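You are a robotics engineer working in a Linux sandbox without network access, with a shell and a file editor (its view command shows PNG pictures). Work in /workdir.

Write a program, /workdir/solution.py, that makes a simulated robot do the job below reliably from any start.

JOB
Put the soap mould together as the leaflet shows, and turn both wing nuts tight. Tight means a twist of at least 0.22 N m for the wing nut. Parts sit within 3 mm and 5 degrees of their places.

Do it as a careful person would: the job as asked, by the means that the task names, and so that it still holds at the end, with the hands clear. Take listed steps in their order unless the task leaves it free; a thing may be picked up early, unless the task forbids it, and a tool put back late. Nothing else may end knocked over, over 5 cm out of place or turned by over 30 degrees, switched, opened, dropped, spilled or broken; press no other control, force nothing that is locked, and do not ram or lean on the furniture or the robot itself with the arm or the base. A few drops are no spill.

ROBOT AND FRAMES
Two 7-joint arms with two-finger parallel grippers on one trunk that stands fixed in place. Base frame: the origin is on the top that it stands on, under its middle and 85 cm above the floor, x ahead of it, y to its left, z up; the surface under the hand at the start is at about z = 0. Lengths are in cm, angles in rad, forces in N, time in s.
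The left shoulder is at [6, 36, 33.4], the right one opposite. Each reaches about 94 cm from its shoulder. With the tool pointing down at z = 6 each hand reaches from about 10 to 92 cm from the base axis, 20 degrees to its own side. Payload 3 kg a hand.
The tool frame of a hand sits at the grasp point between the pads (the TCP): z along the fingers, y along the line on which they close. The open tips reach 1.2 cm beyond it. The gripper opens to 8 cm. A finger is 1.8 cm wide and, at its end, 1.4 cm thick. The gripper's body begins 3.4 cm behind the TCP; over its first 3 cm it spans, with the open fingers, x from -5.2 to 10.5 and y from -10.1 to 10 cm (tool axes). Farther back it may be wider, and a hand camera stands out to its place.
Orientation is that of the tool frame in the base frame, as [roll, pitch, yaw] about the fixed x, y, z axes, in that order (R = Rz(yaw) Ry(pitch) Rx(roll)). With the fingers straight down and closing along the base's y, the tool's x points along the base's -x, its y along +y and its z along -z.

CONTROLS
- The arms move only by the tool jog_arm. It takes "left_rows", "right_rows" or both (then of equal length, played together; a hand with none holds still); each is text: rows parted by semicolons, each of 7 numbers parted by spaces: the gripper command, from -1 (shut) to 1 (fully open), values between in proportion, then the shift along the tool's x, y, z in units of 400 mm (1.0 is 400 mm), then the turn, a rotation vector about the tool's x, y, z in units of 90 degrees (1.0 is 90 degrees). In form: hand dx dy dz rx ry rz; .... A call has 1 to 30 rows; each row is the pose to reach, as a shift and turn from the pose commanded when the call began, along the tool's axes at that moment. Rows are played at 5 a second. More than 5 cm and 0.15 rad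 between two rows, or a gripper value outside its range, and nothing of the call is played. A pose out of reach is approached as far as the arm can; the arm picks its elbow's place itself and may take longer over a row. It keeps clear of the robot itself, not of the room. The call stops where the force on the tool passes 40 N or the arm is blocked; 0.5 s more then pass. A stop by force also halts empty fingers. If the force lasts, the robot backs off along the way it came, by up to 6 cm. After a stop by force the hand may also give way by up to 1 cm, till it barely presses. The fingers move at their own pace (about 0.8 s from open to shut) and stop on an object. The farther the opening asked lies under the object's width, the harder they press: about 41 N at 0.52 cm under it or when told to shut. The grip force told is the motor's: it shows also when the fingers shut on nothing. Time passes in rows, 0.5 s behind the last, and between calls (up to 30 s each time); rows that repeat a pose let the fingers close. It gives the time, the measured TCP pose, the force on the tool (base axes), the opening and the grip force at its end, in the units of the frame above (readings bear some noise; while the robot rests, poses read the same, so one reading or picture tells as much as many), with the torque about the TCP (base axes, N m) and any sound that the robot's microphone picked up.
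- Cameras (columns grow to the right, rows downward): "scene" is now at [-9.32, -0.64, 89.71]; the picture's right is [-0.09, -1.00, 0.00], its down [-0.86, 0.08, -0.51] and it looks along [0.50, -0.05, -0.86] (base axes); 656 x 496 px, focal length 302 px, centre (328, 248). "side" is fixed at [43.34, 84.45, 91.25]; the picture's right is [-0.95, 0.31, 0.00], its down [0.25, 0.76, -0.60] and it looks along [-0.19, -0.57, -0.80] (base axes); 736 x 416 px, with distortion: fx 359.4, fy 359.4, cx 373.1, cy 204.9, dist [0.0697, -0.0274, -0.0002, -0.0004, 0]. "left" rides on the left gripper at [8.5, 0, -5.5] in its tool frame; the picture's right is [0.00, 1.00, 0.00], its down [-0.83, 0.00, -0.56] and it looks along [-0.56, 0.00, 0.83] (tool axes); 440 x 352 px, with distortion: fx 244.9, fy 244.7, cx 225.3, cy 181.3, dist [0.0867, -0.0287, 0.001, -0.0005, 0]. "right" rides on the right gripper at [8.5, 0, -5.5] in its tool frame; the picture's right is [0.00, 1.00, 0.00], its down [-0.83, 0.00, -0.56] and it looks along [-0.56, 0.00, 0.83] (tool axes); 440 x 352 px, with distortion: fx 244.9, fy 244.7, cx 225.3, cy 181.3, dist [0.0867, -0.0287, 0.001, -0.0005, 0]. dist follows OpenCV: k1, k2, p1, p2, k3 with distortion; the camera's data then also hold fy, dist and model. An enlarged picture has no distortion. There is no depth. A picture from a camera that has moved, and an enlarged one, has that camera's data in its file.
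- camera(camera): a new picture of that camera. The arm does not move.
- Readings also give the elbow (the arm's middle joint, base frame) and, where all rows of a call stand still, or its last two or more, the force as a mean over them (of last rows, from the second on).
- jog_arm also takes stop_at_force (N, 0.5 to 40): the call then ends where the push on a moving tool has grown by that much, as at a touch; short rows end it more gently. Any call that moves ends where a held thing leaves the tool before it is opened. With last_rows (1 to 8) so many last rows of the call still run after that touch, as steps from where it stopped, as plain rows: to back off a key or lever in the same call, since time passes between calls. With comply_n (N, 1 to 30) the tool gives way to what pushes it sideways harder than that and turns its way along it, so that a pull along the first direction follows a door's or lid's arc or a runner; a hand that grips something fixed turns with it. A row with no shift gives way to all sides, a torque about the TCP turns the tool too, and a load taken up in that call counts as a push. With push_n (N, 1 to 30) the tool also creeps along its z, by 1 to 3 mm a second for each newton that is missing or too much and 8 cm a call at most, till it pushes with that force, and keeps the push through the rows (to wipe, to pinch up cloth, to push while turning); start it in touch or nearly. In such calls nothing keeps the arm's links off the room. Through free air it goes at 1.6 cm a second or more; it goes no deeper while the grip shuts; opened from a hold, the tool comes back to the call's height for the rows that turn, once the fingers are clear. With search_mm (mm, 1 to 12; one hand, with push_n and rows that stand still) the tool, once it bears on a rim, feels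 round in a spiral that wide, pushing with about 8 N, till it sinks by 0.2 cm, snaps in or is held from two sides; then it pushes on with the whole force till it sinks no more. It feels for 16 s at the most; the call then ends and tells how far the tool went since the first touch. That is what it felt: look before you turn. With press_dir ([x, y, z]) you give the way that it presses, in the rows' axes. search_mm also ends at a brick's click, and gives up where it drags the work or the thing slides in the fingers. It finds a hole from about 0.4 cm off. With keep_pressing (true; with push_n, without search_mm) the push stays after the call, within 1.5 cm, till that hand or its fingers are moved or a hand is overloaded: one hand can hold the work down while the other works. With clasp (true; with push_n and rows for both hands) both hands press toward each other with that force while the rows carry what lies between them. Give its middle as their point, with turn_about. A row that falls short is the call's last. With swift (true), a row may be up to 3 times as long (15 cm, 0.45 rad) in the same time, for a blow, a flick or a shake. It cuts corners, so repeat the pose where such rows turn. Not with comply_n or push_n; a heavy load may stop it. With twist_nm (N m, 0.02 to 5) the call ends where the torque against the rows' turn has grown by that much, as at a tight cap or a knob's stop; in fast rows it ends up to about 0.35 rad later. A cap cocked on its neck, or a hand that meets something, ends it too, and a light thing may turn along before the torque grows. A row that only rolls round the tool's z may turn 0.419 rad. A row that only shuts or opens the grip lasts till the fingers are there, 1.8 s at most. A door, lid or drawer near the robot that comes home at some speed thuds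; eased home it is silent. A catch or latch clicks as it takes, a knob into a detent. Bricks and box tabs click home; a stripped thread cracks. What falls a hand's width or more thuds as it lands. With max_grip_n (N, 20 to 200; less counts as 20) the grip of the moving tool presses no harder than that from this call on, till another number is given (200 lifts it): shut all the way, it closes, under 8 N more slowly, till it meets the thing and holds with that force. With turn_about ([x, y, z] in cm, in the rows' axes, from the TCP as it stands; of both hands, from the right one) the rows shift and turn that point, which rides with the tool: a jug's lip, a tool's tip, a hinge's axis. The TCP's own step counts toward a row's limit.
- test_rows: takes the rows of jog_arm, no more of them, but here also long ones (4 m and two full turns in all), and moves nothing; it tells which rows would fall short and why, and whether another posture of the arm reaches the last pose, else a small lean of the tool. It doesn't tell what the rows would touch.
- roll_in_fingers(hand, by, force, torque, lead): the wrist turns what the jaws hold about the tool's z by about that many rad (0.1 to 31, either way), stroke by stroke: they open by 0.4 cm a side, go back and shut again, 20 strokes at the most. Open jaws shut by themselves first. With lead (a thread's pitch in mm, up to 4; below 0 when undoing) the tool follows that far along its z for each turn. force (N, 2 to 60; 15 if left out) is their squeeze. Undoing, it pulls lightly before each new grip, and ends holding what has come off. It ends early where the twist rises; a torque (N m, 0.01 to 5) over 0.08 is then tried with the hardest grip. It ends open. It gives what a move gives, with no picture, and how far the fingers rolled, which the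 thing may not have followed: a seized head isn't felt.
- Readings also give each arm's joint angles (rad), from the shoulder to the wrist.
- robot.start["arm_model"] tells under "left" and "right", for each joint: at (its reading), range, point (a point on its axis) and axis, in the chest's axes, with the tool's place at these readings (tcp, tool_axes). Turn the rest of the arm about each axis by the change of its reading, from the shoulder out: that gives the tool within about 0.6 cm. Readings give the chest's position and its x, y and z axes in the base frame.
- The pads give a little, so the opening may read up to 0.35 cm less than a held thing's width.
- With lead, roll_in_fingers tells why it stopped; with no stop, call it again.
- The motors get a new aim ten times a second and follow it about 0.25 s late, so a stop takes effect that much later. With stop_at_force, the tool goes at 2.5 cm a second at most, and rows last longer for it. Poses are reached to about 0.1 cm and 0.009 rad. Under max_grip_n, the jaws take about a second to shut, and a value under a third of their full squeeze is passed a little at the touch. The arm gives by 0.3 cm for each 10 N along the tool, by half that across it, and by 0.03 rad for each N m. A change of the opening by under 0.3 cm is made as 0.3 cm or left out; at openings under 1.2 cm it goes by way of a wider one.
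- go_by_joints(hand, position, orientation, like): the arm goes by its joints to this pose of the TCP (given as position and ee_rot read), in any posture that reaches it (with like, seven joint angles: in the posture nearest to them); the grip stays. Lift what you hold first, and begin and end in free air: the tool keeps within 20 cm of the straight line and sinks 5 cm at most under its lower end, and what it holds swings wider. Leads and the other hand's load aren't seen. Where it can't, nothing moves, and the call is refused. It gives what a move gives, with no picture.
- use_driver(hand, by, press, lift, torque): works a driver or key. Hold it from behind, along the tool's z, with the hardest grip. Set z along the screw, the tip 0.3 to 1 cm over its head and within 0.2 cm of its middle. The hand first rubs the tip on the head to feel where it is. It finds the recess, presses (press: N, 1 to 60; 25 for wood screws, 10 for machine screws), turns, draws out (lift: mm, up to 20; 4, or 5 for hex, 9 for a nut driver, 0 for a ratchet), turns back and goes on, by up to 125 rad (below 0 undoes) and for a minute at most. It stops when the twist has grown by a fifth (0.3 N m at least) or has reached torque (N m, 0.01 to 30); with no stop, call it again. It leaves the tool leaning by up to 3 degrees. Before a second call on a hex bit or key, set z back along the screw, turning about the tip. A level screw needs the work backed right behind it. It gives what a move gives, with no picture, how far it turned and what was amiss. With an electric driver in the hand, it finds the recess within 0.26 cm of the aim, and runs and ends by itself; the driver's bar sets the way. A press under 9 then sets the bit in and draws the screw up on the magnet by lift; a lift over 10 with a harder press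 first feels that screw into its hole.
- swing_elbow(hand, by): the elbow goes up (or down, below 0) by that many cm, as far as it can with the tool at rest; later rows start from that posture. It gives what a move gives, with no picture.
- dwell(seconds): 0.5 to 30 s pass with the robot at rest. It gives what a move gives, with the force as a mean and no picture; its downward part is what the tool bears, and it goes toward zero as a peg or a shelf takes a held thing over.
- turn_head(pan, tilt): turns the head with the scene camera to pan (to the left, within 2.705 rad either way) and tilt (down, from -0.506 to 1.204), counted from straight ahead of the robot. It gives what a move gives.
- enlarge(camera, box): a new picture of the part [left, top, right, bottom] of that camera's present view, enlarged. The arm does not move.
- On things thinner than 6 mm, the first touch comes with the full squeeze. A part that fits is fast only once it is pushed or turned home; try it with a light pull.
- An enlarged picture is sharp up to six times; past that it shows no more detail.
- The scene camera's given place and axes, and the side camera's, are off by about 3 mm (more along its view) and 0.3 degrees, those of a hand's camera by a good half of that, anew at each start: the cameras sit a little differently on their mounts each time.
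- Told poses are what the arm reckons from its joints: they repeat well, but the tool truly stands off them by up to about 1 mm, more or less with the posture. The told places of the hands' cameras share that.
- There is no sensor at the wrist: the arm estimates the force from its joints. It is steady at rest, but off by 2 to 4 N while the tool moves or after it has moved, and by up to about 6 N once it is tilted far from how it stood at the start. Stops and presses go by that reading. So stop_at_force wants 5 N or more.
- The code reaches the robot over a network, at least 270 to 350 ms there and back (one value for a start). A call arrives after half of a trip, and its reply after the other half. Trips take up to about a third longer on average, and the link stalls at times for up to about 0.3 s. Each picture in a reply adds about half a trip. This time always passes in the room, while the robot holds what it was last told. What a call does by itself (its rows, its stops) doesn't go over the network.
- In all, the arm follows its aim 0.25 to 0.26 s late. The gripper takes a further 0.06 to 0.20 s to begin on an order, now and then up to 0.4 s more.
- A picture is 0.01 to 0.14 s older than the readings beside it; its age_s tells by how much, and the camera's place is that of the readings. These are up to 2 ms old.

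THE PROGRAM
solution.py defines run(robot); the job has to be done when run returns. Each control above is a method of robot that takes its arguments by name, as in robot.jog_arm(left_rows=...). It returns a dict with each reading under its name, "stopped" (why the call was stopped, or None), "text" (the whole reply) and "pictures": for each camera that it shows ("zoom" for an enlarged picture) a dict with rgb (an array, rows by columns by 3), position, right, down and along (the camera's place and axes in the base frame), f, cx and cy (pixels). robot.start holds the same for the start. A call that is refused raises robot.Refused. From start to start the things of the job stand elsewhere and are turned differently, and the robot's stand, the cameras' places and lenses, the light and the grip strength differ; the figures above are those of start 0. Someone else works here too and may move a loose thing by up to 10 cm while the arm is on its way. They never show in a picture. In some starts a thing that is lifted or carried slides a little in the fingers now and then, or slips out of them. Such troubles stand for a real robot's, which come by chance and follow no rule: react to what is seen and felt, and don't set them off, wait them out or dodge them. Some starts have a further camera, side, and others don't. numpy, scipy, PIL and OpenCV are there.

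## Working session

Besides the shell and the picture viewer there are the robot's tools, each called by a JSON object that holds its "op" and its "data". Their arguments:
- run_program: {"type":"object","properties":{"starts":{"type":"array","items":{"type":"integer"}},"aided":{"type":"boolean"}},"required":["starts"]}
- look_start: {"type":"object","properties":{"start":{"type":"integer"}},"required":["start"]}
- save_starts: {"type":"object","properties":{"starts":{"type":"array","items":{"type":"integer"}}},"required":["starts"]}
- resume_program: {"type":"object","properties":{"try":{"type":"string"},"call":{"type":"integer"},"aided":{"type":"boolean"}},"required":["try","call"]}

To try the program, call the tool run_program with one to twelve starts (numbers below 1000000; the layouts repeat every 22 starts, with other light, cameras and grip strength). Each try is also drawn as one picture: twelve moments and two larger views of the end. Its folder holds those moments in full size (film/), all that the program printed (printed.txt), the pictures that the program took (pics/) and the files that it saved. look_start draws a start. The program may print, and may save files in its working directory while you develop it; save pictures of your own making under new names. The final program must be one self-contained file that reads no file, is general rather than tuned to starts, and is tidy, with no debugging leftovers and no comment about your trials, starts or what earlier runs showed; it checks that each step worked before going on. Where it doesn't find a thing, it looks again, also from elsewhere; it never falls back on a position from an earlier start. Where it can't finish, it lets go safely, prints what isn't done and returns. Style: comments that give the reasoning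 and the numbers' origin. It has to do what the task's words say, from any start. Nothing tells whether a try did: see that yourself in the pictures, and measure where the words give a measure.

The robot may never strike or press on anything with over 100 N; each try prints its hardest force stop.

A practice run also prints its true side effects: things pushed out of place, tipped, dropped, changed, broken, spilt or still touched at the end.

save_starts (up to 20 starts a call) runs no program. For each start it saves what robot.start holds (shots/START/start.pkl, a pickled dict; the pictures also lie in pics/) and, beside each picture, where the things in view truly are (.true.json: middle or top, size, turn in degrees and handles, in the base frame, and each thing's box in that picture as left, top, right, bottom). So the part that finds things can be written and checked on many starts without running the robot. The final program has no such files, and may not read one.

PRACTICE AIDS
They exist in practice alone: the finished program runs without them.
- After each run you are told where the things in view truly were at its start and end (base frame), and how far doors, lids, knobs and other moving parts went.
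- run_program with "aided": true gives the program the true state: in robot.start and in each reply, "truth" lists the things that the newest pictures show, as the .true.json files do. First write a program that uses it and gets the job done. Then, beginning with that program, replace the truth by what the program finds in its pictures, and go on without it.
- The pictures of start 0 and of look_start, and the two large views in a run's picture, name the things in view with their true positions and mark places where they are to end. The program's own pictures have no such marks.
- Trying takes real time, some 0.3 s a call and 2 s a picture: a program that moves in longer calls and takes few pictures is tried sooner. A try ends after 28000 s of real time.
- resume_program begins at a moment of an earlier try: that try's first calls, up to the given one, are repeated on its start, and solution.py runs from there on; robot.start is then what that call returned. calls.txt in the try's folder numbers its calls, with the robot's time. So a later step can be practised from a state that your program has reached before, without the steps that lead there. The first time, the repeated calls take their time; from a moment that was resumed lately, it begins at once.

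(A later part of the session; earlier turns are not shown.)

```bash
cd /workdir && ls dev/src && wc -l dev/src/* solution.py && cat dev/src/60_plans*
```

```text
00_head.py
10_geometry.py
20_shapes.py
25_bench.py
30_vision.py
35_search.py
40_chain.py
50_arm.py
55_eyes.py
60_plans.py
70_hands.py
80_job.py
    23 dev/src/00_head.py
    78 dev/src/10_geometry.py
   194 dev/src/20_shapes.py
   108 dev/src/25_bench.py
   161 dev/src/30_vision.py
   222 dev/src/35_search.py
   107 dev/src/40_chain.py
   290 dev/src/50_arm.py
   120 dev/src/55_eyes.py
   434 dev/src/60_plans.py
   324 dev/src/70_hands.py
   239 dev/src/80_job.py
  2300 solution.py
  4600 total
# ----------------------------------------------------------------------------
# Choosing how to take a part
# ----------------------------------------------------------------------------

# tool: the tool's pose in the part's frame. firm: whether the hold stands the push into a seat.
# under: the side of the part that has to be on the floor as the fingers close, if that matters.
# sure: whether the part stays as it lies when they close, or may turn between them.
Grasp = collections.namedtuple("Grasp", "tool width cost firm under sure", defaults=(0, 0, True, 0 * Z, True))
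Plan = collections.namedtuple("Plan", "arm part grasp target cost")
# Costs are in no unit: about 1 for each thing that is a little tight or awkward.
STOPOVER = 2  # the cost of setting a part down and taking it up again
AWKWARD = 9  # a way into the seat that costs more is weighed against a stopover
STEEPEST = 1.8  # a hand leans by 60 degrees at the most


def opening_for(width):
    """4 mm to spare on each side. Under 1.2 cm the jaws would go by way of a wider opening."""
    return max(width + 0.8, 1.25)


@functools.cache
def grasps(kind):
    """The ways to hold a kind of part."""
    shape, found = SHAPES[kind], []
    (length, thickness, height), all_round = shape.high - shape.low, range(-180, 180, 10)

    def add(point, closing, straight, width, tilts, cost=0.0, pads=((0, 0),), firm=True, under=0 * Z):
        """Fingers along `straight`, or tilted about the line of closing. `point` lies at one of
        `pads`, which are places on the pad: along the tool's x and z."""
        for tilt, side, (aside, ahead) in itertools.product(tilts, (1, -1), pads):
            tool = tool_pose(point, side * closing, carry(turn(closing, tilt * DEG), straight))
            found.append(Grasp(tool @ shift(-aside, 0, -ahead), width, cost + abs(aside) + ahead ** 2, firm, under))

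    if kind == "wing nut":
        # The wings' tips give a hold that leaves the hole free, however the nut lies.
        add((0, 0, 1.8), X, -Z, 4.1, all_round,
            pads=list(itertools.product((0, -0.35, 0.35, -0.7, 0.7), (0.15, 0.45, 0.7))))
        # Once it has rolled, the lower tip is 4 mm over the floor. Only level fingers get down to
        # that, and they catch it with the lowest corner of a pad.
        for roll, way in itertools.product((NUT_ROLL, -NUT_ROLL), (1, -1)):
            level, down = carry(turn(Z, roll), [X, way * Y])
            add(1.87 * Z + 0.4 * down, level, down, 4.05, range(-50, 51, 10), 1,
                [(0, 0.9), (0.45, 0.95), (-0.45, 0.95), (0.66, 0.96), (-0.66, 0.96)], firm=False, under=down)
        # Upside down it stands on its wings' tips, which only the very ends of the pads get down to.
        add((0, 0, 1.8), X, Z, 4.1, range(-50, 51, 10), 1,
            [(0, 1.1), (0.45, 1.1), (-0.45, 1.1), (0.75, 1.1), (-0.75, 1.1)], firm=False)
        # To move it only: across the hub, or with one finger under the hub and one between the wings.
        add((0, 0, 0.6), Y, -Z, 1.6, all_round, 1, [(0, 0.7), (0, 0.95)], firm=False)
        add((0, 0, 0.73), Z, Y, 1.46, all_round, 1, [(0, ahead) for ahead in (0.5, 0.8, 1.05, 1.25, 1.45)], firm=False)
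    elif kind == "clamp block":
        for level, (closing, width) in itertools.product((1.1, 2.7, 4.5), ((Y, 2.6), (X, 3.6))):
            add((0, 0, level), closing, -Z, width, all_round, pads=((0, 0), (0, 0.6), (0, 1.1)))
        add((0.65, 0, 4.9), X, -Z, 4.9, all_round, 0.3, pads=((0, 0), (0, 0.4)))
    else:
        # The pads lie between the notches: on a whole tooth, and in the mould within a cell
        # or, half off the board's end, outside the sides.
        places = (2.1, 6.4) if kind in ("side", "long divider") else (2.7, 3.3, 7.55)
        for place, way in itertools.product(places, (1, -1)):
            cost = 0.15 * place + (place > 7)
            for depth in (0.35, 0.05):
                add((way * place, 0, height - depth), Y, -Z, thickness, range(-45, 46, 15), cost + 0.35 - depth)
            add((way * place, 0, 0.35), Y, Z, thickness, range(-45, 46, 15), cost)
            for face in (1, -1):
                # A flat board is taken by its edges, with the tips short of what it lies on.
                add((way * place, face * (thickness / 2 - 1.3), height / 2), Z, face * Y, height, [0], cost,
                    [(0, ahead) for ahead in (0, 0.3, 0.85) if ahead < thickness - 0.3])
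        if kind in ("end", "cross divider"):
            # Their tops are plain: only an end in the camera's view tells if they slide in the fingers.
            ends = [(length / 2, 0, height), (-length / 2, 0, height)]
            for k, grasp in enumerate(found):
                local = carry(inv(grasp.tool @ CAMERA), ends)
                found[k] = grasp._replace(cost=grasp.cost + 3 * (np.abs(local[:, 1] / local[:, 2]).min() > 0.6))
    hands = np.array([grasp.tool @ hand_boxes(opening_for(grasp.width)) for grasp in found])
    return [grasp for grasp, room in zip(found, clearance(hands, shape.boxes)) if room > 0.1]


def nips(part):
    """Holds on whatever of a block or a nut the fingers get round, for where its grasps have no room."""
    points = carry(part.pose, np.r_[part.shape.points, part.shape.spots])
    foot, found = np.r_[part.middle[:2], points[:, 2].min()], []
    # The lowest edge of the tips is beside the part's middle, from just off the floor to over a rack's bar.
    places = list(itertools.product(np.arange(-8, 9) * 0.3, [0], (0.1, 0.6, 1.1, 1.6)))
    for heading, tilt in itertools.product(np.arange(48) * 7.5 * DEG, np.arange(-30, 61, 10) * DEG):
        tools = np.array([from_above(point, heading, tilt) for point in foot + carry(turn(Z, heading), places)])
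        tools = tools @ shift(0.9 * np.sign(tilt), 0, -1.2)
        x, y, z = ((points - tools[:, None, :3, 3]) @ tools[0, :3, :3]).transpose(2, 0, 1)
        # How far each point lies inside the outline of the pads, at the end of their way down and on it.
        depths = [np.minimum(0.9 - np.abs(x - height * tools[0, 2, 0]), 1.2 - z + height * tools[0, 2, 2])
                  for height in (0, 0.7, 1.4)]
        (low, high), (inner_low, inner_high) = (
            (np.where(inside, y, 9).min(1), np.where(inside, y, -9).max(1))
            for inside in (np.max(depths, 0) > -0.15, depths[0] > 0.15))
        # A part that widens toward the pads' rim would be squeezed out.
        flare, bite = np.maximum(high - inner_high, inner_low - low), depths[0].max(1)
        for k in np.flatnonzero((flare < 0.45) & (bite > 0.3) & (high - low < 7)):
            found.append(Grasp(inv(part.pose) @ tools[k] @ shift(y=(low[k] + high[k]) / 2), round(high[k] - low[k], 1),
                               8 * flare[k] + 3 * (0.9 - bite[k]), firm=False, sure=False))
    return found


def crowding(obstacles, tools, widths):
    """What it costs to come down to these tool poses with open fingers; inf where the hand would touch."""
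    opened = {width: hand_boxes(opening_for(width)) for width in set(widths)}
    hands = np.array(tools)[:, None] @ np.array([opened[width] for width in widths])
    fingers, body = np.full((2, len(hands)), 2.0)
    for height in (0, 1.5, 3, 5):
        free = (fingers > 0.04) & (body > 0.3)
        for room, boxes in ((fingers, hands[free, :6]), (body, hands[free, 6:])):
            room[free] = np.minimum(room[free], clearance(lifted(boxes, height), obstacles, 2))
    cost = 3 * np.maximum(0, 0.5 - fingers) + np.maximum(0, 1.5 - body)
    return np.where((fingers > 0.04) & (body > 0.3), cost, np.inf)


def slant(tool, where):
    """How far a tool in a part's frame is from pointing down, in units of 35 degrees: the tilt of its camera."""
    return np.arccos(np.clip(-(where[..., 2, :3] * tool[..., :3, 2]).sum(-1), -1, 1)) / (35 * DEG)


def suits(grasp, where):
    """Whether a part at some pose lies as a grasp needs it to, within 14 degrees."""
    return -where[2, :3] @ grasp.under >= 0.97 * grasp.under @ grasp.under


def ways_to_hold(bench, part, where, choice=None):
    """The grasps for which there is room with a part at some pose, the cheapest first, with their costs."""
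    choice = [grasp for grasp in (grasps(part.kind) if choice is None else choice)
              if suits(grasp, where) and slant(grasp.tool, where) < 2]
    if not choice:
        return []
    costs = crowding(bench.boxes((part,)), [where @ grasp.tool for grasp in choice], [grasp.width for grasp in choice])
    costs += [grasp.cost + 0.5 * slant(grasp.tool, where) for grasp in choice]
    return [(costs[k], choice[k]) for k in costs.argsort() if costs[k] < np.inf]


def cheapest(plans):
    return min(filter(None, plans), key=lambda plan: plan.cost, default=None)


def plan_move(arms, part, targets, steepest, choice=None):
    """The easiest way for one arm to take a part to one of `targets`, pairs of cost and pose; or None."""
    bench, ways = arms[0].bench, ways_to_hold(arms[0].bench, part, part.pose, choice)
    if not ways or not targets:
        return None
    obstacles, reaches = bench.boxes((part,)), {}
    tools, poses = np.array([grasp.tool for _, grasp in ways]), np.array([where for _, where in targets])
    slants = slant(tools[:, None], poses)
    # The loose holds on a nut will do to set it on the floor, but not on its stud.
    allowed = (slants < steepest) & np.logical_or.outer([grasp.firm for _, grasp in ways], poses[:, 2, 3] < BASE_TOP)
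    costs = np.where(allowed, slants, np.inf) + np.add.outer([way[0] for way in ways], [each[0] for each in targets])
    pairs = np.transpose(np.unravel_index(costs.argsort(axis=None)[:np.isfinite(costs).sum()], costs.shape))
    best, tried = Plan(None, part, None, None, np.inf), 0
    for first in range(0, len(pairs), 300):
        way, target = pairs[first:first + 300].T
        if costs[way[0], target[0]] > best.cost or tried > 500:
            break
        batch = costs[way, target] + crowding(obstacles, poses[target] @ tools[way], [ways[k][1].width for k in way])
        for k, arm in itertools.product(batch.argsort()[:40], arms):
            grasp, where = ways[way[k]][1], poses[target[k]]
            cost = batch[k] + 0.5 * (arm is not arms[0])  # changing arms takes two long moves
            if cost + 0.3 < best.cost:
                if (arm, way[k]) not in reaches:
                    reaches[arm, way[k]] = arm.approach(part.pose @ grasp.tool)
                joints, strain = reaches[arm, way[k]]
                if cost + strain < best.cost:
                    tried += 1
                    cost += strain + arm.approach(where @ grasp.tool, joints)[1]
                    best = cheapest([best, Plan(arm, part, grasp, where, cost)])
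    return best if best.arm else None


def seat_poses(bench, kind, seat):
    """The poses of a part that count as being in its seat."""
    count = {"clamp block": 1, "wing nut": 12}.get(kind, 2)
    return [(0, bench.frame @ seat @ turn(Z, 2 * np.pi * k / count)) for k in range(count)]


def free_spots(bench, part):
    """Places where a block or a nut has a level floor to itself: between the robot and the base, and in the racks."""
    spots = carry(bench.frame, list(itertools.product((-23, -20, -13, -10, -3.5), range(-27, 25, 6), [0])))
    spots[:, 2] = bench.floor(spots)
    pad = box(*[(-0.45 * part.shape.size, 0.45 * part.shape.size)] * 2, (0.3, 5))
    return [spot for spot in spots if clearance(pose(spot) @ pad[None], bench.boxes((part,))) > 0.1
            and (bench.floor(carry(pose(spot) @ pad, CUBE.corners)) == spot[2]).all()]


@functools.cache
def ways_to_lie(kind):
    """Poses in which to let go of a block or a nut on the floor, what they cost, and which of them each settles in."""
    if kind == "clamp block":
        ways = [(turn(axis, 90 * DEG), 0, 0) for axis in (0 * X, X, -X, -Y)]
    else:
        # Let go up to 30 degrees off upright, a nut rocks onto its foot: it topples only from 43 on.
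        ways = [(turn(X, lean * 10 * DEG) @ turn(Z, roll), (lean / 1.8) ** 2, -lean)
                for roll in (0, NUT_ROLL, -NUT_ROLL) for lean in range(-3, 4)]
        # From up to 116 degrees it falls back onto its side. At 123 it rests on its hub's rim and its wings' tips.
        ways += [(turn(axis, lean * DEG) @ turn(Z, roll), cost, step) for axis in (X, -X) for lean, roll, cost, step in
                 ((90, NUT_ROLL, 0, 0), (90, -NUT_ROLL, 0, 0), (90, 0, 1, -1), (105, 0, 2, -2),
                  (123, 0, 1, 0), (140, 0, 3, -1))]
    poses, costs, steps = map(np.array, zip(*ways))
    poses = poses @ pose(-SHAPES[kind].middle)
    poses[:, 2, 3] -= [carry(where, SHAPES[kind].corners)[:, 2].min() for where in poses]
    return poses, costs, np.arange(len(ways)) + steps


def bearings(tools):
    """The heading, in twelfths of a turn, and the tilt, in tens of degrees, of tools that close level."""
    return (np.round(np.arctan2(-tools[:, 0, 1], tools[:, 1, 1]) / (30 * DEG)).astype(int) % 12,
            np.round(np.arctan2(tools[:, 2, 0], -tools[:, 2, 2]) / (10 * DEG)).astype(int))


@functools.cache
def rough_reach(arm, point, heading, tilt):
    return arm.approach(from_above(point, heading * 30 * DEG, tilt * 10 * DEG))[1]


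def stopovers(arms, part, seat):
    """Poses in which to set a block or a nut down, each with the cost of the best way on into the seat.

    The costs are worked out backward from the seat, for hand poses rounded to a lattice.
    """
    bench, held = arms[0].bench, grasps(part.kind)
    obstacles, spots = bench.boxes((part,)), free_spots(bench, part)
    tools, widths, efforts, firm, *_ = map(np.array, zip(*held))
    lies, lie_costs, settles = ways_to_lie(part.kind)

    def holds(poses, obstacles):
        """Which grasps have room at which of these poses, the tools there, and the costs."""
        placed, slants = poses[:, None] @ tools, slant(tools, poses[:, None])
        which, grasp = np.nonzero((np.abs(placed[..., 2, 1]) < 0.1) & (slants < STEEPEST))
        free = crowding(obstacles, placed[which, grasp], widths[grasp]) < np.inf
        which, grasp = which[free], grasp[free]
        return which, grasp, placed[which, grasp], slants[which, grasp] + efforts[grasp] / 2

    # For each arm and grasp: the cost of finishing with the part in that hand.
    finish = np.full((len(arms), len(held)), np.inf)
    _, grasp, placed, costs = holds(np.array([where for _, where in seat_poses(bench, part.kind, seat)]), obstacles)
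    for row, arm in zip(finish, arms):
        point = tuple(placed[:, :3, 3].mean(0).round())
        np.minimum.at(row, grasp, costs + [rough_reach(arm, point, *bearing) for bearing in zip(*bearings(placed))])
    finish[:, ~firm] = np.inf

    # For each arm, spot, yaw of the part and hold on the floor: the cost of having the hand there.
    lie, grasp, placed, costs = holds(lies, box((-40, 40), (-40, 40), (-9, 0))[None])
    headings, tilts = bearings(placed)
    stances, stance = np.unique(np.c_[tilts, np.ceil(4 * placed[:, 2, 3]) / 4], axis=0, return_inverse=True)
    lattice = list(itertools.product(spots, range(12), stances))
    crowded = crowding(obstacles, [from_above(spot + height * Z, heading * 30 * DEG, tilt * 10 * DEG)
                                   for spot, heading, (tilt, height) in lattice], [2] * len(lattice))
    table = np.array([[cost + rough_reach(arm, tuple(spot + 2 * Z), heading, tilt) if cost < np.inf else cost
                       for cost, (spot, heading, (tilt, _)) in zip(crowded, lattice)] for arm in arms])
    hand = table.reshape(len(arms), len(spots), 12, -1)[:, :, (np.arange(12)[:, None] + headings) % 12, stance] + costs
    unsuited = np.where([suits(held[k], lies[m]) for k, m in zip(grasp, lie)], 0, np.inf)

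    # A part that topples in a rack is hard to get at again.
    in_rack = clearance(np.array([pose(spot) @ CUBE.boxes for spot in spots]), bench.frame @ PITS) < 0
    for _ in range(3):  # to stand it up, to lay it where that can be done, and to tip it if it is upside down
        onward = np.full((len(lies), 12, len(spots)), np.inf)
        np.minimum.at(onward, lie, (hand + unsuited + finish[:, None, None, grasp]).min(0).T)
        onward = onward[settles].T + lie_costs + STOPOVER + 2 * in_rack[:, None, None]
        np.minimum.at(finish.T, grasp, (hand + onward[:, :, lie]).min((1, 2)).T)
    return [(onward[k, yaw, m], pose(spots[k]) @ turn(Z, yaw * 30 * DEG) @ lies[m])
            for k, yaw, m in np.argwhere(onward < np.inf)]


def plan_fit(arms, part, seat):
    """Straight into the seat. With a board the hand leans by under 35 degrees, so its camera sees the way in."""
    return plan_move(arms, part, seat_poses(arms[0].bench, part.kind, seat), 1 if part.is_board else STEEPEST)


def settled(part, where):
    """The pose in which a block or a nut comes to rest when it is let go on the floor."""
    lies, _, settles = ways_to_lie(part.kind)
    lie = (lies[:, 2, :3] @ where[2, :3]).argmax()
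    ground = where @ inv(lies[lie])
    return pose(ground[:3, 3]) @ turn(Z, yaw_of(ground)) @ lies[settles[lie]]


def at_rest(bench, part, where):
    """A measured pose, set right if the part lies on the floor: the pictures are up to 3 mm and 5 degrees off."""
    for ideal in [where] if part.is_board else [settled(part, where), where]:
        laid = bench.laid(part.shape, ideal)
        if np.less(gap(laid, where), (0.35, 6 * DEG)).all():
            return laid
    return where


def with_carry(part, targets):
    """Adds the cost of the way to each target: a part is better not carried far."""
    return [(cost + 0.03 * np.linalg.norm(where[:3, 3] - part.middle), where) for cost, where in targets]


def plan_detour(arms, part, seat):
    """To a place from which a block or a nut goes on better, and not to one where it has been. Or None."""
    targets, unwanted = stopovers(arms, part, seat), part.visited + [part.pose]
    for _ in range(8):
        targets = [(cost, where) for cost, where in targets
                   if all(np.greater(gap(where, each), (3, 0.4)).any() for each in unwanted)]
        plan = plan_move(arms, part, with_carry(part, targets), STEEPEST)
        if plan is None:
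            return None
        # The lattice is rough: make sure of the move after this one.
        promised = next(cost for cost, where in targets if np.array_equal(where, plan.target))
        now, part.pose = part.pose, settled(part, plan.target)
        onward = plan_move(arms, part, seat_poses(arms[0].bench, part.kind, seat)
                           + [target for target in targets if target[0] < promised - STOPOVER], STEEPEST)
        part.pose = now
        if onward and onward.cost < promised + 3:
            return plan
        unwanted = [plan.target]
    return None


def plan_rescue(arms, part, seat):
    """To nip a block or a nut anyhow, and set it down in the open with the same side up. Or None."""
    bench, lie = arms[0].bench, settled(part, part.pose)
    in_reach = (nip for _, nip in ways_to_hold(bench, part, part.pose, nips(part))[:2000]
                if any(arm.approach(part.pose @ nip.tool)[1] < np.inf for arm in arms))
    targets = [(cost, bench.laid(part.shape, where @ inv(lie) @ part.pose))
               for cost, where in stopovers(arms, part, seat) if where[2, :3] @ lie[2, :3] > 0.999]
    return plan_move(arms, part, with_carry(part, targets), STEEPEST, list(itertools.islice(in_reach, 80)))


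def handiness(arms, part, where):
    """From 0 to 1: how well hands get at a part that is left on the floor at some pose."""
    bench, poses = arms[0].bench, [where]
    if part.kind == "wing nut" and abs(where[2, 2]) < 0.7:  # on its side, it may roll either way
        level = tool_pose(carry(where, part.shape.middle), Z, where[:3, 2] * (1, 1, 0))
        poses = [level @ turn(Z, roll) @ pose(-part.shape.middle) for roll in (NUT_ROLL, -NUT_ROLL)]
    counts = []
    for where in (bench.laid(part.shape, each) for each in poses):
        tools = np.reshape([where @ grasp.tool for _, grasp in ways_to_hold(bench, part, where)], (-1, 4, 4))
        stances = {(tuple(tool[:3, 3].round()), *bearing) for tool, *bearing in zip(tools, *bearings(tools))}
        ways = {stance[1:] for stance in stances if any(rough_reach(arm, *stance) < 4 for arm in arms)}
        counts.append(min(len(ways), 4))
    return np.sqrt(counts).mean() / 2


def ways_to_catch(arms, part):
    """Plans, as yet without a target, to get the fingers' tips onto a part, or astride a nut's hub."""
    spots = carry(part.pose, part.shape.spots)
    aside = np.linalg.norm((spots - part.middle)[:, :2], axis=1)
    # Fingers flat on a part hold it no better than the board does; a wedged hub, 2 cm across its corners, is safer.
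    holds = [(np.r_[part.middle[:2], spots[aside < aside.min() + 1, 2].max()], 0, 5)]
    holds += [(carry(part.pose, 0.6 * Z), 2, 0)] if part.kind == "wing nut" else []
    # The raised wing of a lying nut gives way by 6 mm.
    obstacles, plans = np.concatenate([arms[0].bench.boxes((part,)), lifted(part.boxes, -0.6)]), []
    for point, width, effort in holds:
        # The lower edge of the tips is 3 mm over the point. Astride, they close across the hub to within 33 degrees.
        tools = np.array([from_above(point + 0.3 * Z, heading * 30 * DEG, tilt * 10 * DEG) @ shift(tilt / 5, 0, -1.2)
                          for heading in range(12) for tilt in range(-4, 5)])
        tools = tools[np.abs(tools[:, :3, 1] @ part.pose[:3, 2]) < 0.55] if width else tools
        costs = crowding(obstacles, tools, [width] * len(tools)) + effort + np.abs(bearings(tools)[1]) / 2
        found = [Plan(arm, part, Grasp(inv(part.pose) @ tool, width), None, cost + arm.approach(tool)[1])
                 for tool, cost in zip(tools, costs) if cost < np.inf for arm in arms]
        plans += sorted((plan for plan in found if plan.cost < np.inf), key=lambda plan: plan.cost)[:16]
    return plans


def plan_drag(arms, part):
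    """For a part that no grasp gets at: how to catch it, and where to draw it, out into the open. Or None."""
    bench, corners, starts, plans = arms[0].bench, carry(part.pose, part.shape.corners), ways_to_catch(arms, part), []
    if not starts:
        return None
    obstacles, bottom = bench.boxes((part,)), corners[:, 2].min()
    tools = np.array([part.pose @ start.grasp.tool for start in starts])
    stances = list(zip(*bearings(tools)))

    def room(move):
        """How far the moved part is from the things that rise above what it lies on."""
        rising = obstacles[:, 2, 3] + np.abs(obstacles[:, 2, :3]).sum(1) > bottom + move[2] + 0.3
        return clearance(pose(move) @ part.boxes, obstacles[rising], 1.5)

    for length, bearing in itertools.product((3, 6, 10), np.arange(12) * 30 * DEG):
        move = carry(turn(Z, bearing), length * X)
        if min(room(share * move) for share in spread(length, 0.7)) < min(room(0 * move), 0.2) - 0.05:
            continue
        crowded = np.max([crowding(obstacles, pose(share * move) @ tools, [start.grasp.width for start in starts])
                          for share in (*spread(length, 2.5), 1)], 0)
        move[2] = min(0, bench.floor(corners + move).min() - bottom)
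        target, end = pose(move) @ part.pose, tuple((part.middle + move + Z).round())
        plan = cheapest(start._replace(target=target, cost=start.cost + more + rough_reach(start.arm, end, *stance))
                        for start, stance, more in zip(starts, stances, crowded) if more < np.inf)
        if plan and plan.cost < np.inf:
            # Best is where it can be taken; next best, on toward the open ground beside the racks.
            to_go = min(np.linalg.norm(carry(bench.frame, (-15, y, 0)) - part.middle - move) for y in (-19, 19))
            been = sum(gap(target, each)[0] < 2 for each in part.visited)
            plans.append(plan._replace(cost=plan.cost + 0.1 * length + 0.3 * to_go + 3 * been
                                       - 2 * room(move) - 12 * handiness(arms, part, target)))
    return cheapest(plans)


def meetings(giver, given, taken):
    """Poses in the air for a part that two hands hold by these grasps, each wrist on its own side."""
    wrists = np.array([carry(grasp.tool, -20 * Z) for grasp in (given, taken)])
    middle = (given.tool[:3, 3] + taken.tool[:3, 3]) / 2
    leftward = unit(wrists[0] - wrists[1]) * np.sign(giver.chain.shoulder[1])
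    upward = np.cross(np.cross(leftward, wrists.mean(0) - middle + (0.1, 0.2, 0.3)), leftward)
    return [shift(x, 0, z) @ turn(Z, yaw * DEG) @ turn(Y, lean * DEG) @ inv(tool_pose(middle, leftward, upward))
            for lean, (x, z), yaw in itertools.product((0, -30), ((33, 26), (38, 36)), (0, 25, -25))]


def plan_handover(arms, part, seat):
    """Two plans for a board or a block: one arm holds it out, the other takes it on into the seat. Or None."""
    bench = arms[0].bench

    def within_reach(arm, where):
        ways = ((cost + arm.approach(where @ grasp.tool)[1], grasp) for cost, grasp in ways_to_hold(bench, part, where))
        return [Plan(arm, part, grasp, where, cost)
                for cost, grasp in itertools.islice((way for way in ways if way[0] < np.inf), 30)]

    pairs = [pair for giver, taker in (arms, arms[::-1]) for pair in itertools.product(
        within_reach(giver, part.pose),
        [plan for _, where in seat_poses(bench, part.kind, seat) for plan in within_reach(taker, where)])]
    for give, receive in sorted(pairs, key=lambda pair: pair[0].cost + pair[1].cost):
        # Each hand comes or goes along its fingers, and the robot keeps 2 cm between them.
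        hands = [plan.grasp.tool @ np.array([shift(z=-back) for back in (0, 3, 6)])[:, None]
                 @ hand_boxes(opening_for(plan.grasp.width) + 1) for plan in (give, receive)]
        if min(clearance(hands[0], hands[1][0]).min(), clearance(hands[1], hands[0][0]).min()) < 2.2:
            continue
        for meeting in meetings(give.arm, give.grasp, receive.grasp):
            arms_there, strain = [], 0
            for plan, hand in zip((give, receive), hands):
                tool = meeting @ plan.grasp.tool
                joints, cost = plan.arm.posture(tool, None, tool @ shift(z=-6))
                strain += cost + 9 * (clearance(meeting @ hand, bench.boxes((part,))).min() < 2)
                if strain > 2:
                    break
                arms_there.append(np.concatenate([plan.arm.chain.limbs(joints)[0], meeting @ hand[0]]))
            else:
                if clearance(*arms_there) > 2.2:
                    return give._replace(target=meeting), receive
    return None
```

```bash
cd /workdir && cat dev/src/70_hands*
```

```text
# ----------------------------------------------------------------------------
# Taking and placing
# ----------------------------------------------------------------------------

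class Lost(Setback):
    """A part is not where it was thought to be."""

    def __init__(self, part, how):
        super().__init__(f"the {part.kind} {how}")
        self.part = part


def steer(arm, goal, **options):
    """Straight to a tool pose. Going on from the commanded pose takes out what the arm lags by."""
    return arm.line(goal @ inv(arm.pose) @ arm.aim, **options)


def lower(arm, goal, force):
    """Down to a tool pose and 3 mm on, as the arm gives that much. Returns how far over it the tool stops."""
    steer(arm, lifted(goal, -0.3), stride=0.4, stop_at_force=force)
    return arm.pose[2, 3] - goal[2, 3]


def work_in(arm, goal):
    """The same for a fit, which has only 0.6 mm of play: where the part bears on a rim, it feels round for its way."""
    short, before = lower(arm, goal, 8), np.inf
    while 0.25 < short < before - 0.15:
        arm.play([arm.aim] * 2, push_n=10, search_mm=3, press_dir=(-arm.aim[2, :3]).tolist())
        short, before = arm.pose[2, 3] - goal[2, 3], short
    return short


def check_grip(arm):
    """The jaws stay apart by the part's width, less the give of the pads, while they hold it."""
    part = arm.held
    part.pose = arm.pose @ arm.hold
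    if not max(arm.grasp.sure * arm.grasp.width - 0.45, 0.15) < arm.width < arm.grasp.width + 0.3:
        arm.held = None
        # The first place to look for it is on whatever lies under the hand.
        falls = np.array([lifted(part.pose, -depth) for depth in np.arange(0, 60, 0.5)])
        part.pose = falls[(clearance(falls[:, None] @ part.shape.boxes, arm.bench.boxes((part,))) < 0).argmax()]
        raise Lost(part, "is not in the fingers")


def close_on(arm, part, grasp):
    """Shuts the fingers on a part. The pads bring it into their plane and leave it as it is otherwise."""
    off = step_of(inv(arm.pose) @ part.pose @ grasp.tool) * (1, 0, 1, 0, 1, 0)
    arm.grip(0)
    arm.held, arm.grasp, arm.hold = part, grasp, from_step(off) @ inv(grasp.tool)
    check_grip(arm)


def look_at_hold(arm, picture):
    """Measures how the part lies in the fingers.

    One view can hardly tell a shift along the part from one toward the camera, so a slide counts
    only where it explains the picture clearly better than a firm hold does.
    """
    part = arm.held
    fits = [fit_pose(part.shape, arm.pose @ arm.hold, [picture], (slide, 0.05, slide, 0.003, swing, 0.01),
                     [], reach, arm.pose[:3, :3])
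            for slide, swing, reach in ((0.04, 0.01, 0.15), (0.3, 0.08, 0.3), (0.6, 0.2, 0.8))]
    where, support = fits[np.argmax([support - 0.04 * k for k, (_, support) in enumerate(fits)])]
    if support < 0.35:
        raise Setback(f"the {part.kind} does not lie in the fingers as it should")
    arm.hold, part.pose = inv(arm.pose) @ where, where


def reach_for(plan, opening):
    """Brings the hand over a part and looks where exactly that is."""
    arm, part = plan.arm, plan.part
    arm.other.park()
    arm.grip(opening)
    arm.hover(part.pose @ plan.grasp.tool, 5)
    picture = snap(arm, np.r_[carry(part.pose, part.shape.corners), around(part.middle, 3.5)])
    where, support = fit_pose(part.shape, part.pose, [picture], (0.2, 0.2, 0.02, 0.01, 0.01, 0.05),
                              arm.bench.hiders((part,)), 0.35)
    if support < 0.4 or gap(where, part.pose)[1] > 10 * DEG:
        raise Lost(part, "is no longer where it was")
    part.pose = where
    part.visited.append(where)


def touch_down(arm, goal, beyond, force):
    """Down to a tool pose and so far beyond it, the last 6 mm slowly; returns whether the fingers met something."""
    if arm.line(lifted(goal, 2.5), stride=0.5, stop_at_force=8):
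        raise Setback(f"the {arm.side} hand is held up on its way down")
    return (steer(arm, lifted(goal, 0.6), stride=0.5, stop_at_force=8)
            or steer(arm, lifted(goal, -beyond), stride=0.1, stop_at_force=force))


def take(plan):
    """Takes the part and lifts it clear."""
    arm, part, grasp = plan.arm, plan.part, plan.grasp
    reach_for(plan, opening_for(grasp.width))
    # A lying nut gets away from fingers that are even 1 mm off the floor, so there they bear on it with some 6 N.
    goal, (beyond, force) = part.pose @ grasp.tool, (0, 8) if grasp.firm else (0.25, 14)
    if touch_down(arm, goal, beyond, force) and gap(goal, arm.pose)[0] > 0.3:
        raise Lost(part, "was not found by the fingers")
    close_on(arm, part, grasp)
    arm.line(arm.above(arm.aim, 2), stride=1.5)
    check_grip(arm)


def drag(plan):
    """Draws a part along the floor under the fingers' tips, which are shut or have a nut's hub wedged between them."""
    arm, part, width = plan.arm, plan.part, plan.grasp.width
    move = (plan.target - part.pose)[:3, 3]
    level, opening = move * (1, 1, 0), opening_for(width) if width else 0
    reach_for(plan, opening)
    touched = touch_down(arm, part.pose @ plan.grasp.tool, 0.4 if width else 1, 8)
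    if width:
        arm.grip(1.35)  # shut any further, the pads would ride up over the hub
    elif not touched:
        raise Lost(part, "was not found by the fingers")
    start, count = arm.pose, round(np.linalg.norm(level) / 0.4)
    arm.play([pose(level * k / count) @ arm.aim for k in range(count + 1)],
             push_n=7, press_dir=(-start[2, :3]).tolist())
    went = (arm.pose - start)[:3, 3]
    arm.grip(opening)
    arm.line(arm.above(arm.aim, 5), stride=2)
    if went[2] < move[2] - 0.7:
        raise Lost(part, "got away from under the fingers")
    part.pose = pose(went * (1, 1, 0) + move - level) @ part.pose


def hand_over(give, receive):
    """One arm takes the part and holds it out; the other takes it from there."""
    giver, taker, part = give.arm, receive.arm, give.part
    take(give)
    giver.travel(give.target @ give.grasp.tool)
    check_grip(giver)
    look_at_hold(giver, snap(giver))
    taker.grip(opening_for(receive.grasp.width) + 1)
    taker.travel(part.pose @ receive.grasp.tool @ shift(z=-6))
    check_grip(giver)
    in_front = [(CUBE, each) for each in giver.pose @ hand_boxes(giver.width)]
    part.pose, support = fit_pose(part.shape, part.pose, [snap(taker)], (0.15,) * 3 + (0.02,) * 3, in_front, 0.4)
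    if support < 0.35 or steer(taker, part.pose @ receive.grasp.tool, stride=0.5, stop_at_force=8):
        taker.line(taker.aim @ shift(z=-6))
        raise Setback(f"the {taker.side} hand does not get at the {part.kind}")
    close_on(taker, part, receive.grasp)
    giver.held = None
    giver.grip(opening_for(give.grasp.width) + 1)
    giver.line(giver.aim @ shift(z=-6))
    giver.park()
    check_grip(taker)


def let_go(arm):
    """Opens the fingers and rises clear of the part."""
    part, arm.held = arm.held, None
    part.pose = arm.pose @ arm.hold
    arm.grip(opening_for(arm.grasp.width))
    arm.line(arm.above(arm.aim, 5), stride=2)


def bring(arm, target, height):
    """Carries the held part to some height over a pose, and measures its hold there."""
    arm.hover(target @ inv(arm.hold), height)
    check_grip(arm)
    if arm.grasp.sure:
        look_at_hold(arm, snap(arm))


def set_down(arm, target):
    """Puts the held part on the table or the board."""
    bring(arm, target, 3)
    goal = target @ inv(arm.hold)
    arm.line(lifted(goal, 1), stride=0.5)
    lower(arm, goal, 5)
    check_grip(arm)
    arm.line(lifted(arm.aim, 0.15))  # pressed on the floor, a leaning part would be flicked away
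    let_go(arm)


def put_back(arm):
    """Returns the held part to where it was taken from or, with no way there, lowers it onto what is under it."""
    part = arm.held
    try:
        arm.hover(part.visited[-1] @ inv(arm.hold), 3)
        work_in(arm, part.visited[-1] @ inv(arm.hold))
    except Setback:
        lower(arm, lifted(arm.pose, -carry(arm.pose @ arm.hold, part.shape.corners)[:, 2].min()), 5)
    let_go(arm)


# How far over its seat each kind first meets the mould.
ENTRY = {"side": BASE_TOP - GROOVE_FLOOR, "long divider": BASE_TOP - GROOVE_FLOOR, "end": MOULD_TOP - BASE_TOP,
         "cross divider": MOULD_TOP - BASE_TOP, "clamp block": STUD_TOP - BASE_TOP, "wing nut": STUD_TOP - THREAD_TOP}


def see_mould(bench, picture):
    """The mould's frame as a picture has it, which takes out the 1 to 3 mm that arm and camera are off by there."""
    boards = [part for part in bench.seated() if part.is_board]
    shape = assembly(tuple((part.kind, *step_of(part.seat).round(6)) for part in boards))
    # The boards' edges lie only 4 mm apart, so a single fit may take one for its neighbour.
    fits = [fit_pose(shape, bench.frame, [picture], reach * np.array([0.4, 0.4, 0.2, 0.008, 0.008, 0.02]),
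                     bench.hiders(boards)[1:], reach) for reach in (0.25, 0.4, 0.6)]
    return max(fits, key=lambda fit: fit[1])[0]


def put_in(arm, target):
    """Puts the held part into its seat, steering by pictures that show both it and the base."""
    part, bench = arm.held, arm.bench
    seat, entry = inv(bench.frame) @ target, ENTRY[part.kind]
    bring(arm, target, entry + 2)
    for _ in range(3):
        arm.line(lifted(target, entry + 1.5) @ inv(arm.hold))
        for height in (0.8, 0.3):
            picture = snap(arm)
            check_grip(arm)
            look_at_hold(arm, picture)
            goal = see_mould(bench, picture) @ seat @ inv(arm.hold)
            steer(arm, lifted(goal, entry + height))
        short = work_in(arm, goal)
        check_grip(arm)
        if short < 0.35:
            let_go(arm)
            return check_seat(arm, part, target)
        arm.line(lifted(arm.aim, entry + 1 - short), stride=1)
    raise Setback(f"the {part.kind} stops {10 * short:.0f} mm over its seat")


def in_place(part, target):
    """Whether a part is within the job's 3 mm and 5 degrees of its place. A nut may have gone on down its thread."""
    off, angle = part.middle - carry(target, part.shape.middle), gap(part.pose, target)[1]
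    if part.kind == "wing nut":
        return np.linalg.norm([*off[:2], max(off[2], 0)]) < 0.3 and angle < 20 * DEG
    return np.linalg.norm(off) < 0.3 and angle < 4.5 * DEG


def check_seat(arm, part, target):
    """Looks whether the part, let go, stands in its seat."""
    bench = arm.bench
    picture = snap(arm, np.r_[carry(target, part.shape.corners), around(part.middle, 6)])
    part.pose = target
    frame = see_mould(bench, picture)
    where, support = fit_pose(part.shape, frame @ inv(bench.frame) @ target, [picture],
                              (0.1, 0.1, 0.1, 0.05, 0.05, 0.05), bench.hiders((part,)), 0.25)
    part.pose = bench.frame @ inv(frame) @ where
    if support < 0.35 or not in_place(part, target):
        raise Lost(part, "does not stand in its seat")
    part.pose, part.seat = target, inv(bench.frame) @ target


# ----------------------------------------------------------------------------
# Tightening
# ----------------------------------------------------------------------------

# The fingers work as a spanner: 2.2 cm apart and across the wings, they meet them after 43 degrees.
# Squeezed between the pads instead, the wings' tips would cam out before the nut is tight.
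SPANNER, CLEAR_OF_WINGS, PLAY = 2.2, 5.4, 43 * DEG
TWIST = 0.7  # N m: the 0.22 asked for, the 0.3 by which the arm's reading may be off, and some to spare


def spin(arm, angle, stride=0.4, **options):
    """Turns the hand about its fingers, clockwise from above. Returns why it stopped, if it did."""
    start, count = arm.aim, int(np.ceil(abs(angle) / stride))
    stopped = arm.play([start @ turn(Z, angle * k / count) for k in (*range(1, count + 1), count)], **options)
    if stopped:
        arm.aim = start @ turn(Z, yaw_of(inv(start) @ arm.pose))
    return stopped


def tighten(arms, nut):
    """Runs a nut down its stud by half turns, and pulls it tight."""
    bench = arms[0].bench

    def across(where):
        """The hand over the stud, its pads level with the wings all the way down."""
        return from_above((*where[:2, 3], bench.frame[2, 3] + BLOCK_TOP + 2.1), yaw_of(where))

    options = [(arm.approach(tool)[1] + 3 * (arm is not arms[0]), arm, tool)
               for arm in arms for tool in (across(nut.pose), across(nut.pose) @ turn(Z, np.pi))]
    _, arm, tool = min(options, key=lambda option: option[0])
    arm.other.park()
    arm.grip(CLEAR_OF_WINGS)
    arm.hover(tool, 3)
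    stud = see_stud(arm, nut)
    # Each stroke ends at the same roll of the wrist, so that the strokes lie mid-way between its stops.
    end = (np.pi + PLAY) / 2
    spin(arm, (arm.roll + yaw_of(tool) - yaw_of(across(nut.pose)) + end) % np.pi - end - arm.roll)
    if steer(arm, pose(across(stud)[:3, 3], arm.pose[:3, :3]), stride=0.5, stop_at_force=8):
        raise Setback("the fingers do not get down beside the wing nut")
    # 6 mm of thread at a pitch of 1 mm are 12 half turns; some strokes are shorter.
    for _ in range(20):
        arm.grip(SPANNER)
        holds = "torque" in str(spin(arm, end - arm.roll, twist_nm=TWIST))
        if holds:
            # Ease off, and feel slowly that it is the nut that holds against the hand.
            spin(arm, -0.5)
            holds = "torque" in str(spin(arm, 1.1, stride=0.05, twist_nm=TWIST))
        wings = arm.aim @ turn(Z, -PLAY)
        nut.pose = pose(nut.pose[:3, 3]) @ turn(Z, yaw_of(wings))
        spin(arm, -0.5)
        arm.grip(CLEAR_OF_WINGS)
        if holds:
            break
        spin(arm, yaw_of(inv(arm.aim) @ wings) - np.pi * (arm.roll > PLAY))
    else:
        raise Setback("the wing nut does not get tight")
    arm.line(lifted(wings, 3))
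    see_stud(arm, nut)
    if nut.pose[2, 3] - bench.frame[2, 3] > BLOCK_TOP + 0.3:
        raise Setback("the wing nut is stuck above its block")
    nut.tight = True


def see_stud(arm, nut):
    """Measures how high a nut is on its stud and how its wings stand. Returns the stud's foot, as the arm has it."""
    bench, picture = arm.bench, snap(arm, around(nut.middle, 8))
    frame = see_mould(bench, picture)
    stud = frame @ shift(*nut.seat[:2, 3])
    fits = [fit_pose(nut.shape, stud @ shift(z=height) @ turn(Z, yaw_of(nut.pose) + off * DEG), [picture],
                     (0.03, 0.03, 0.2, 0.01, 0.01, 0.2), bench.hiders((nut,)), 0.3)
            for height in (BLOCK_TOP, THREAD_TOP) for off in (0, -15, 15)]
    where, support = max(fits, key=lambda fit: fit[1])
    if support < 0.35:
        raise Lost(nut, "is not to be seen on its stud")
    nut.pose = bench.frame @ inv(frame) @ where
    return stud
```

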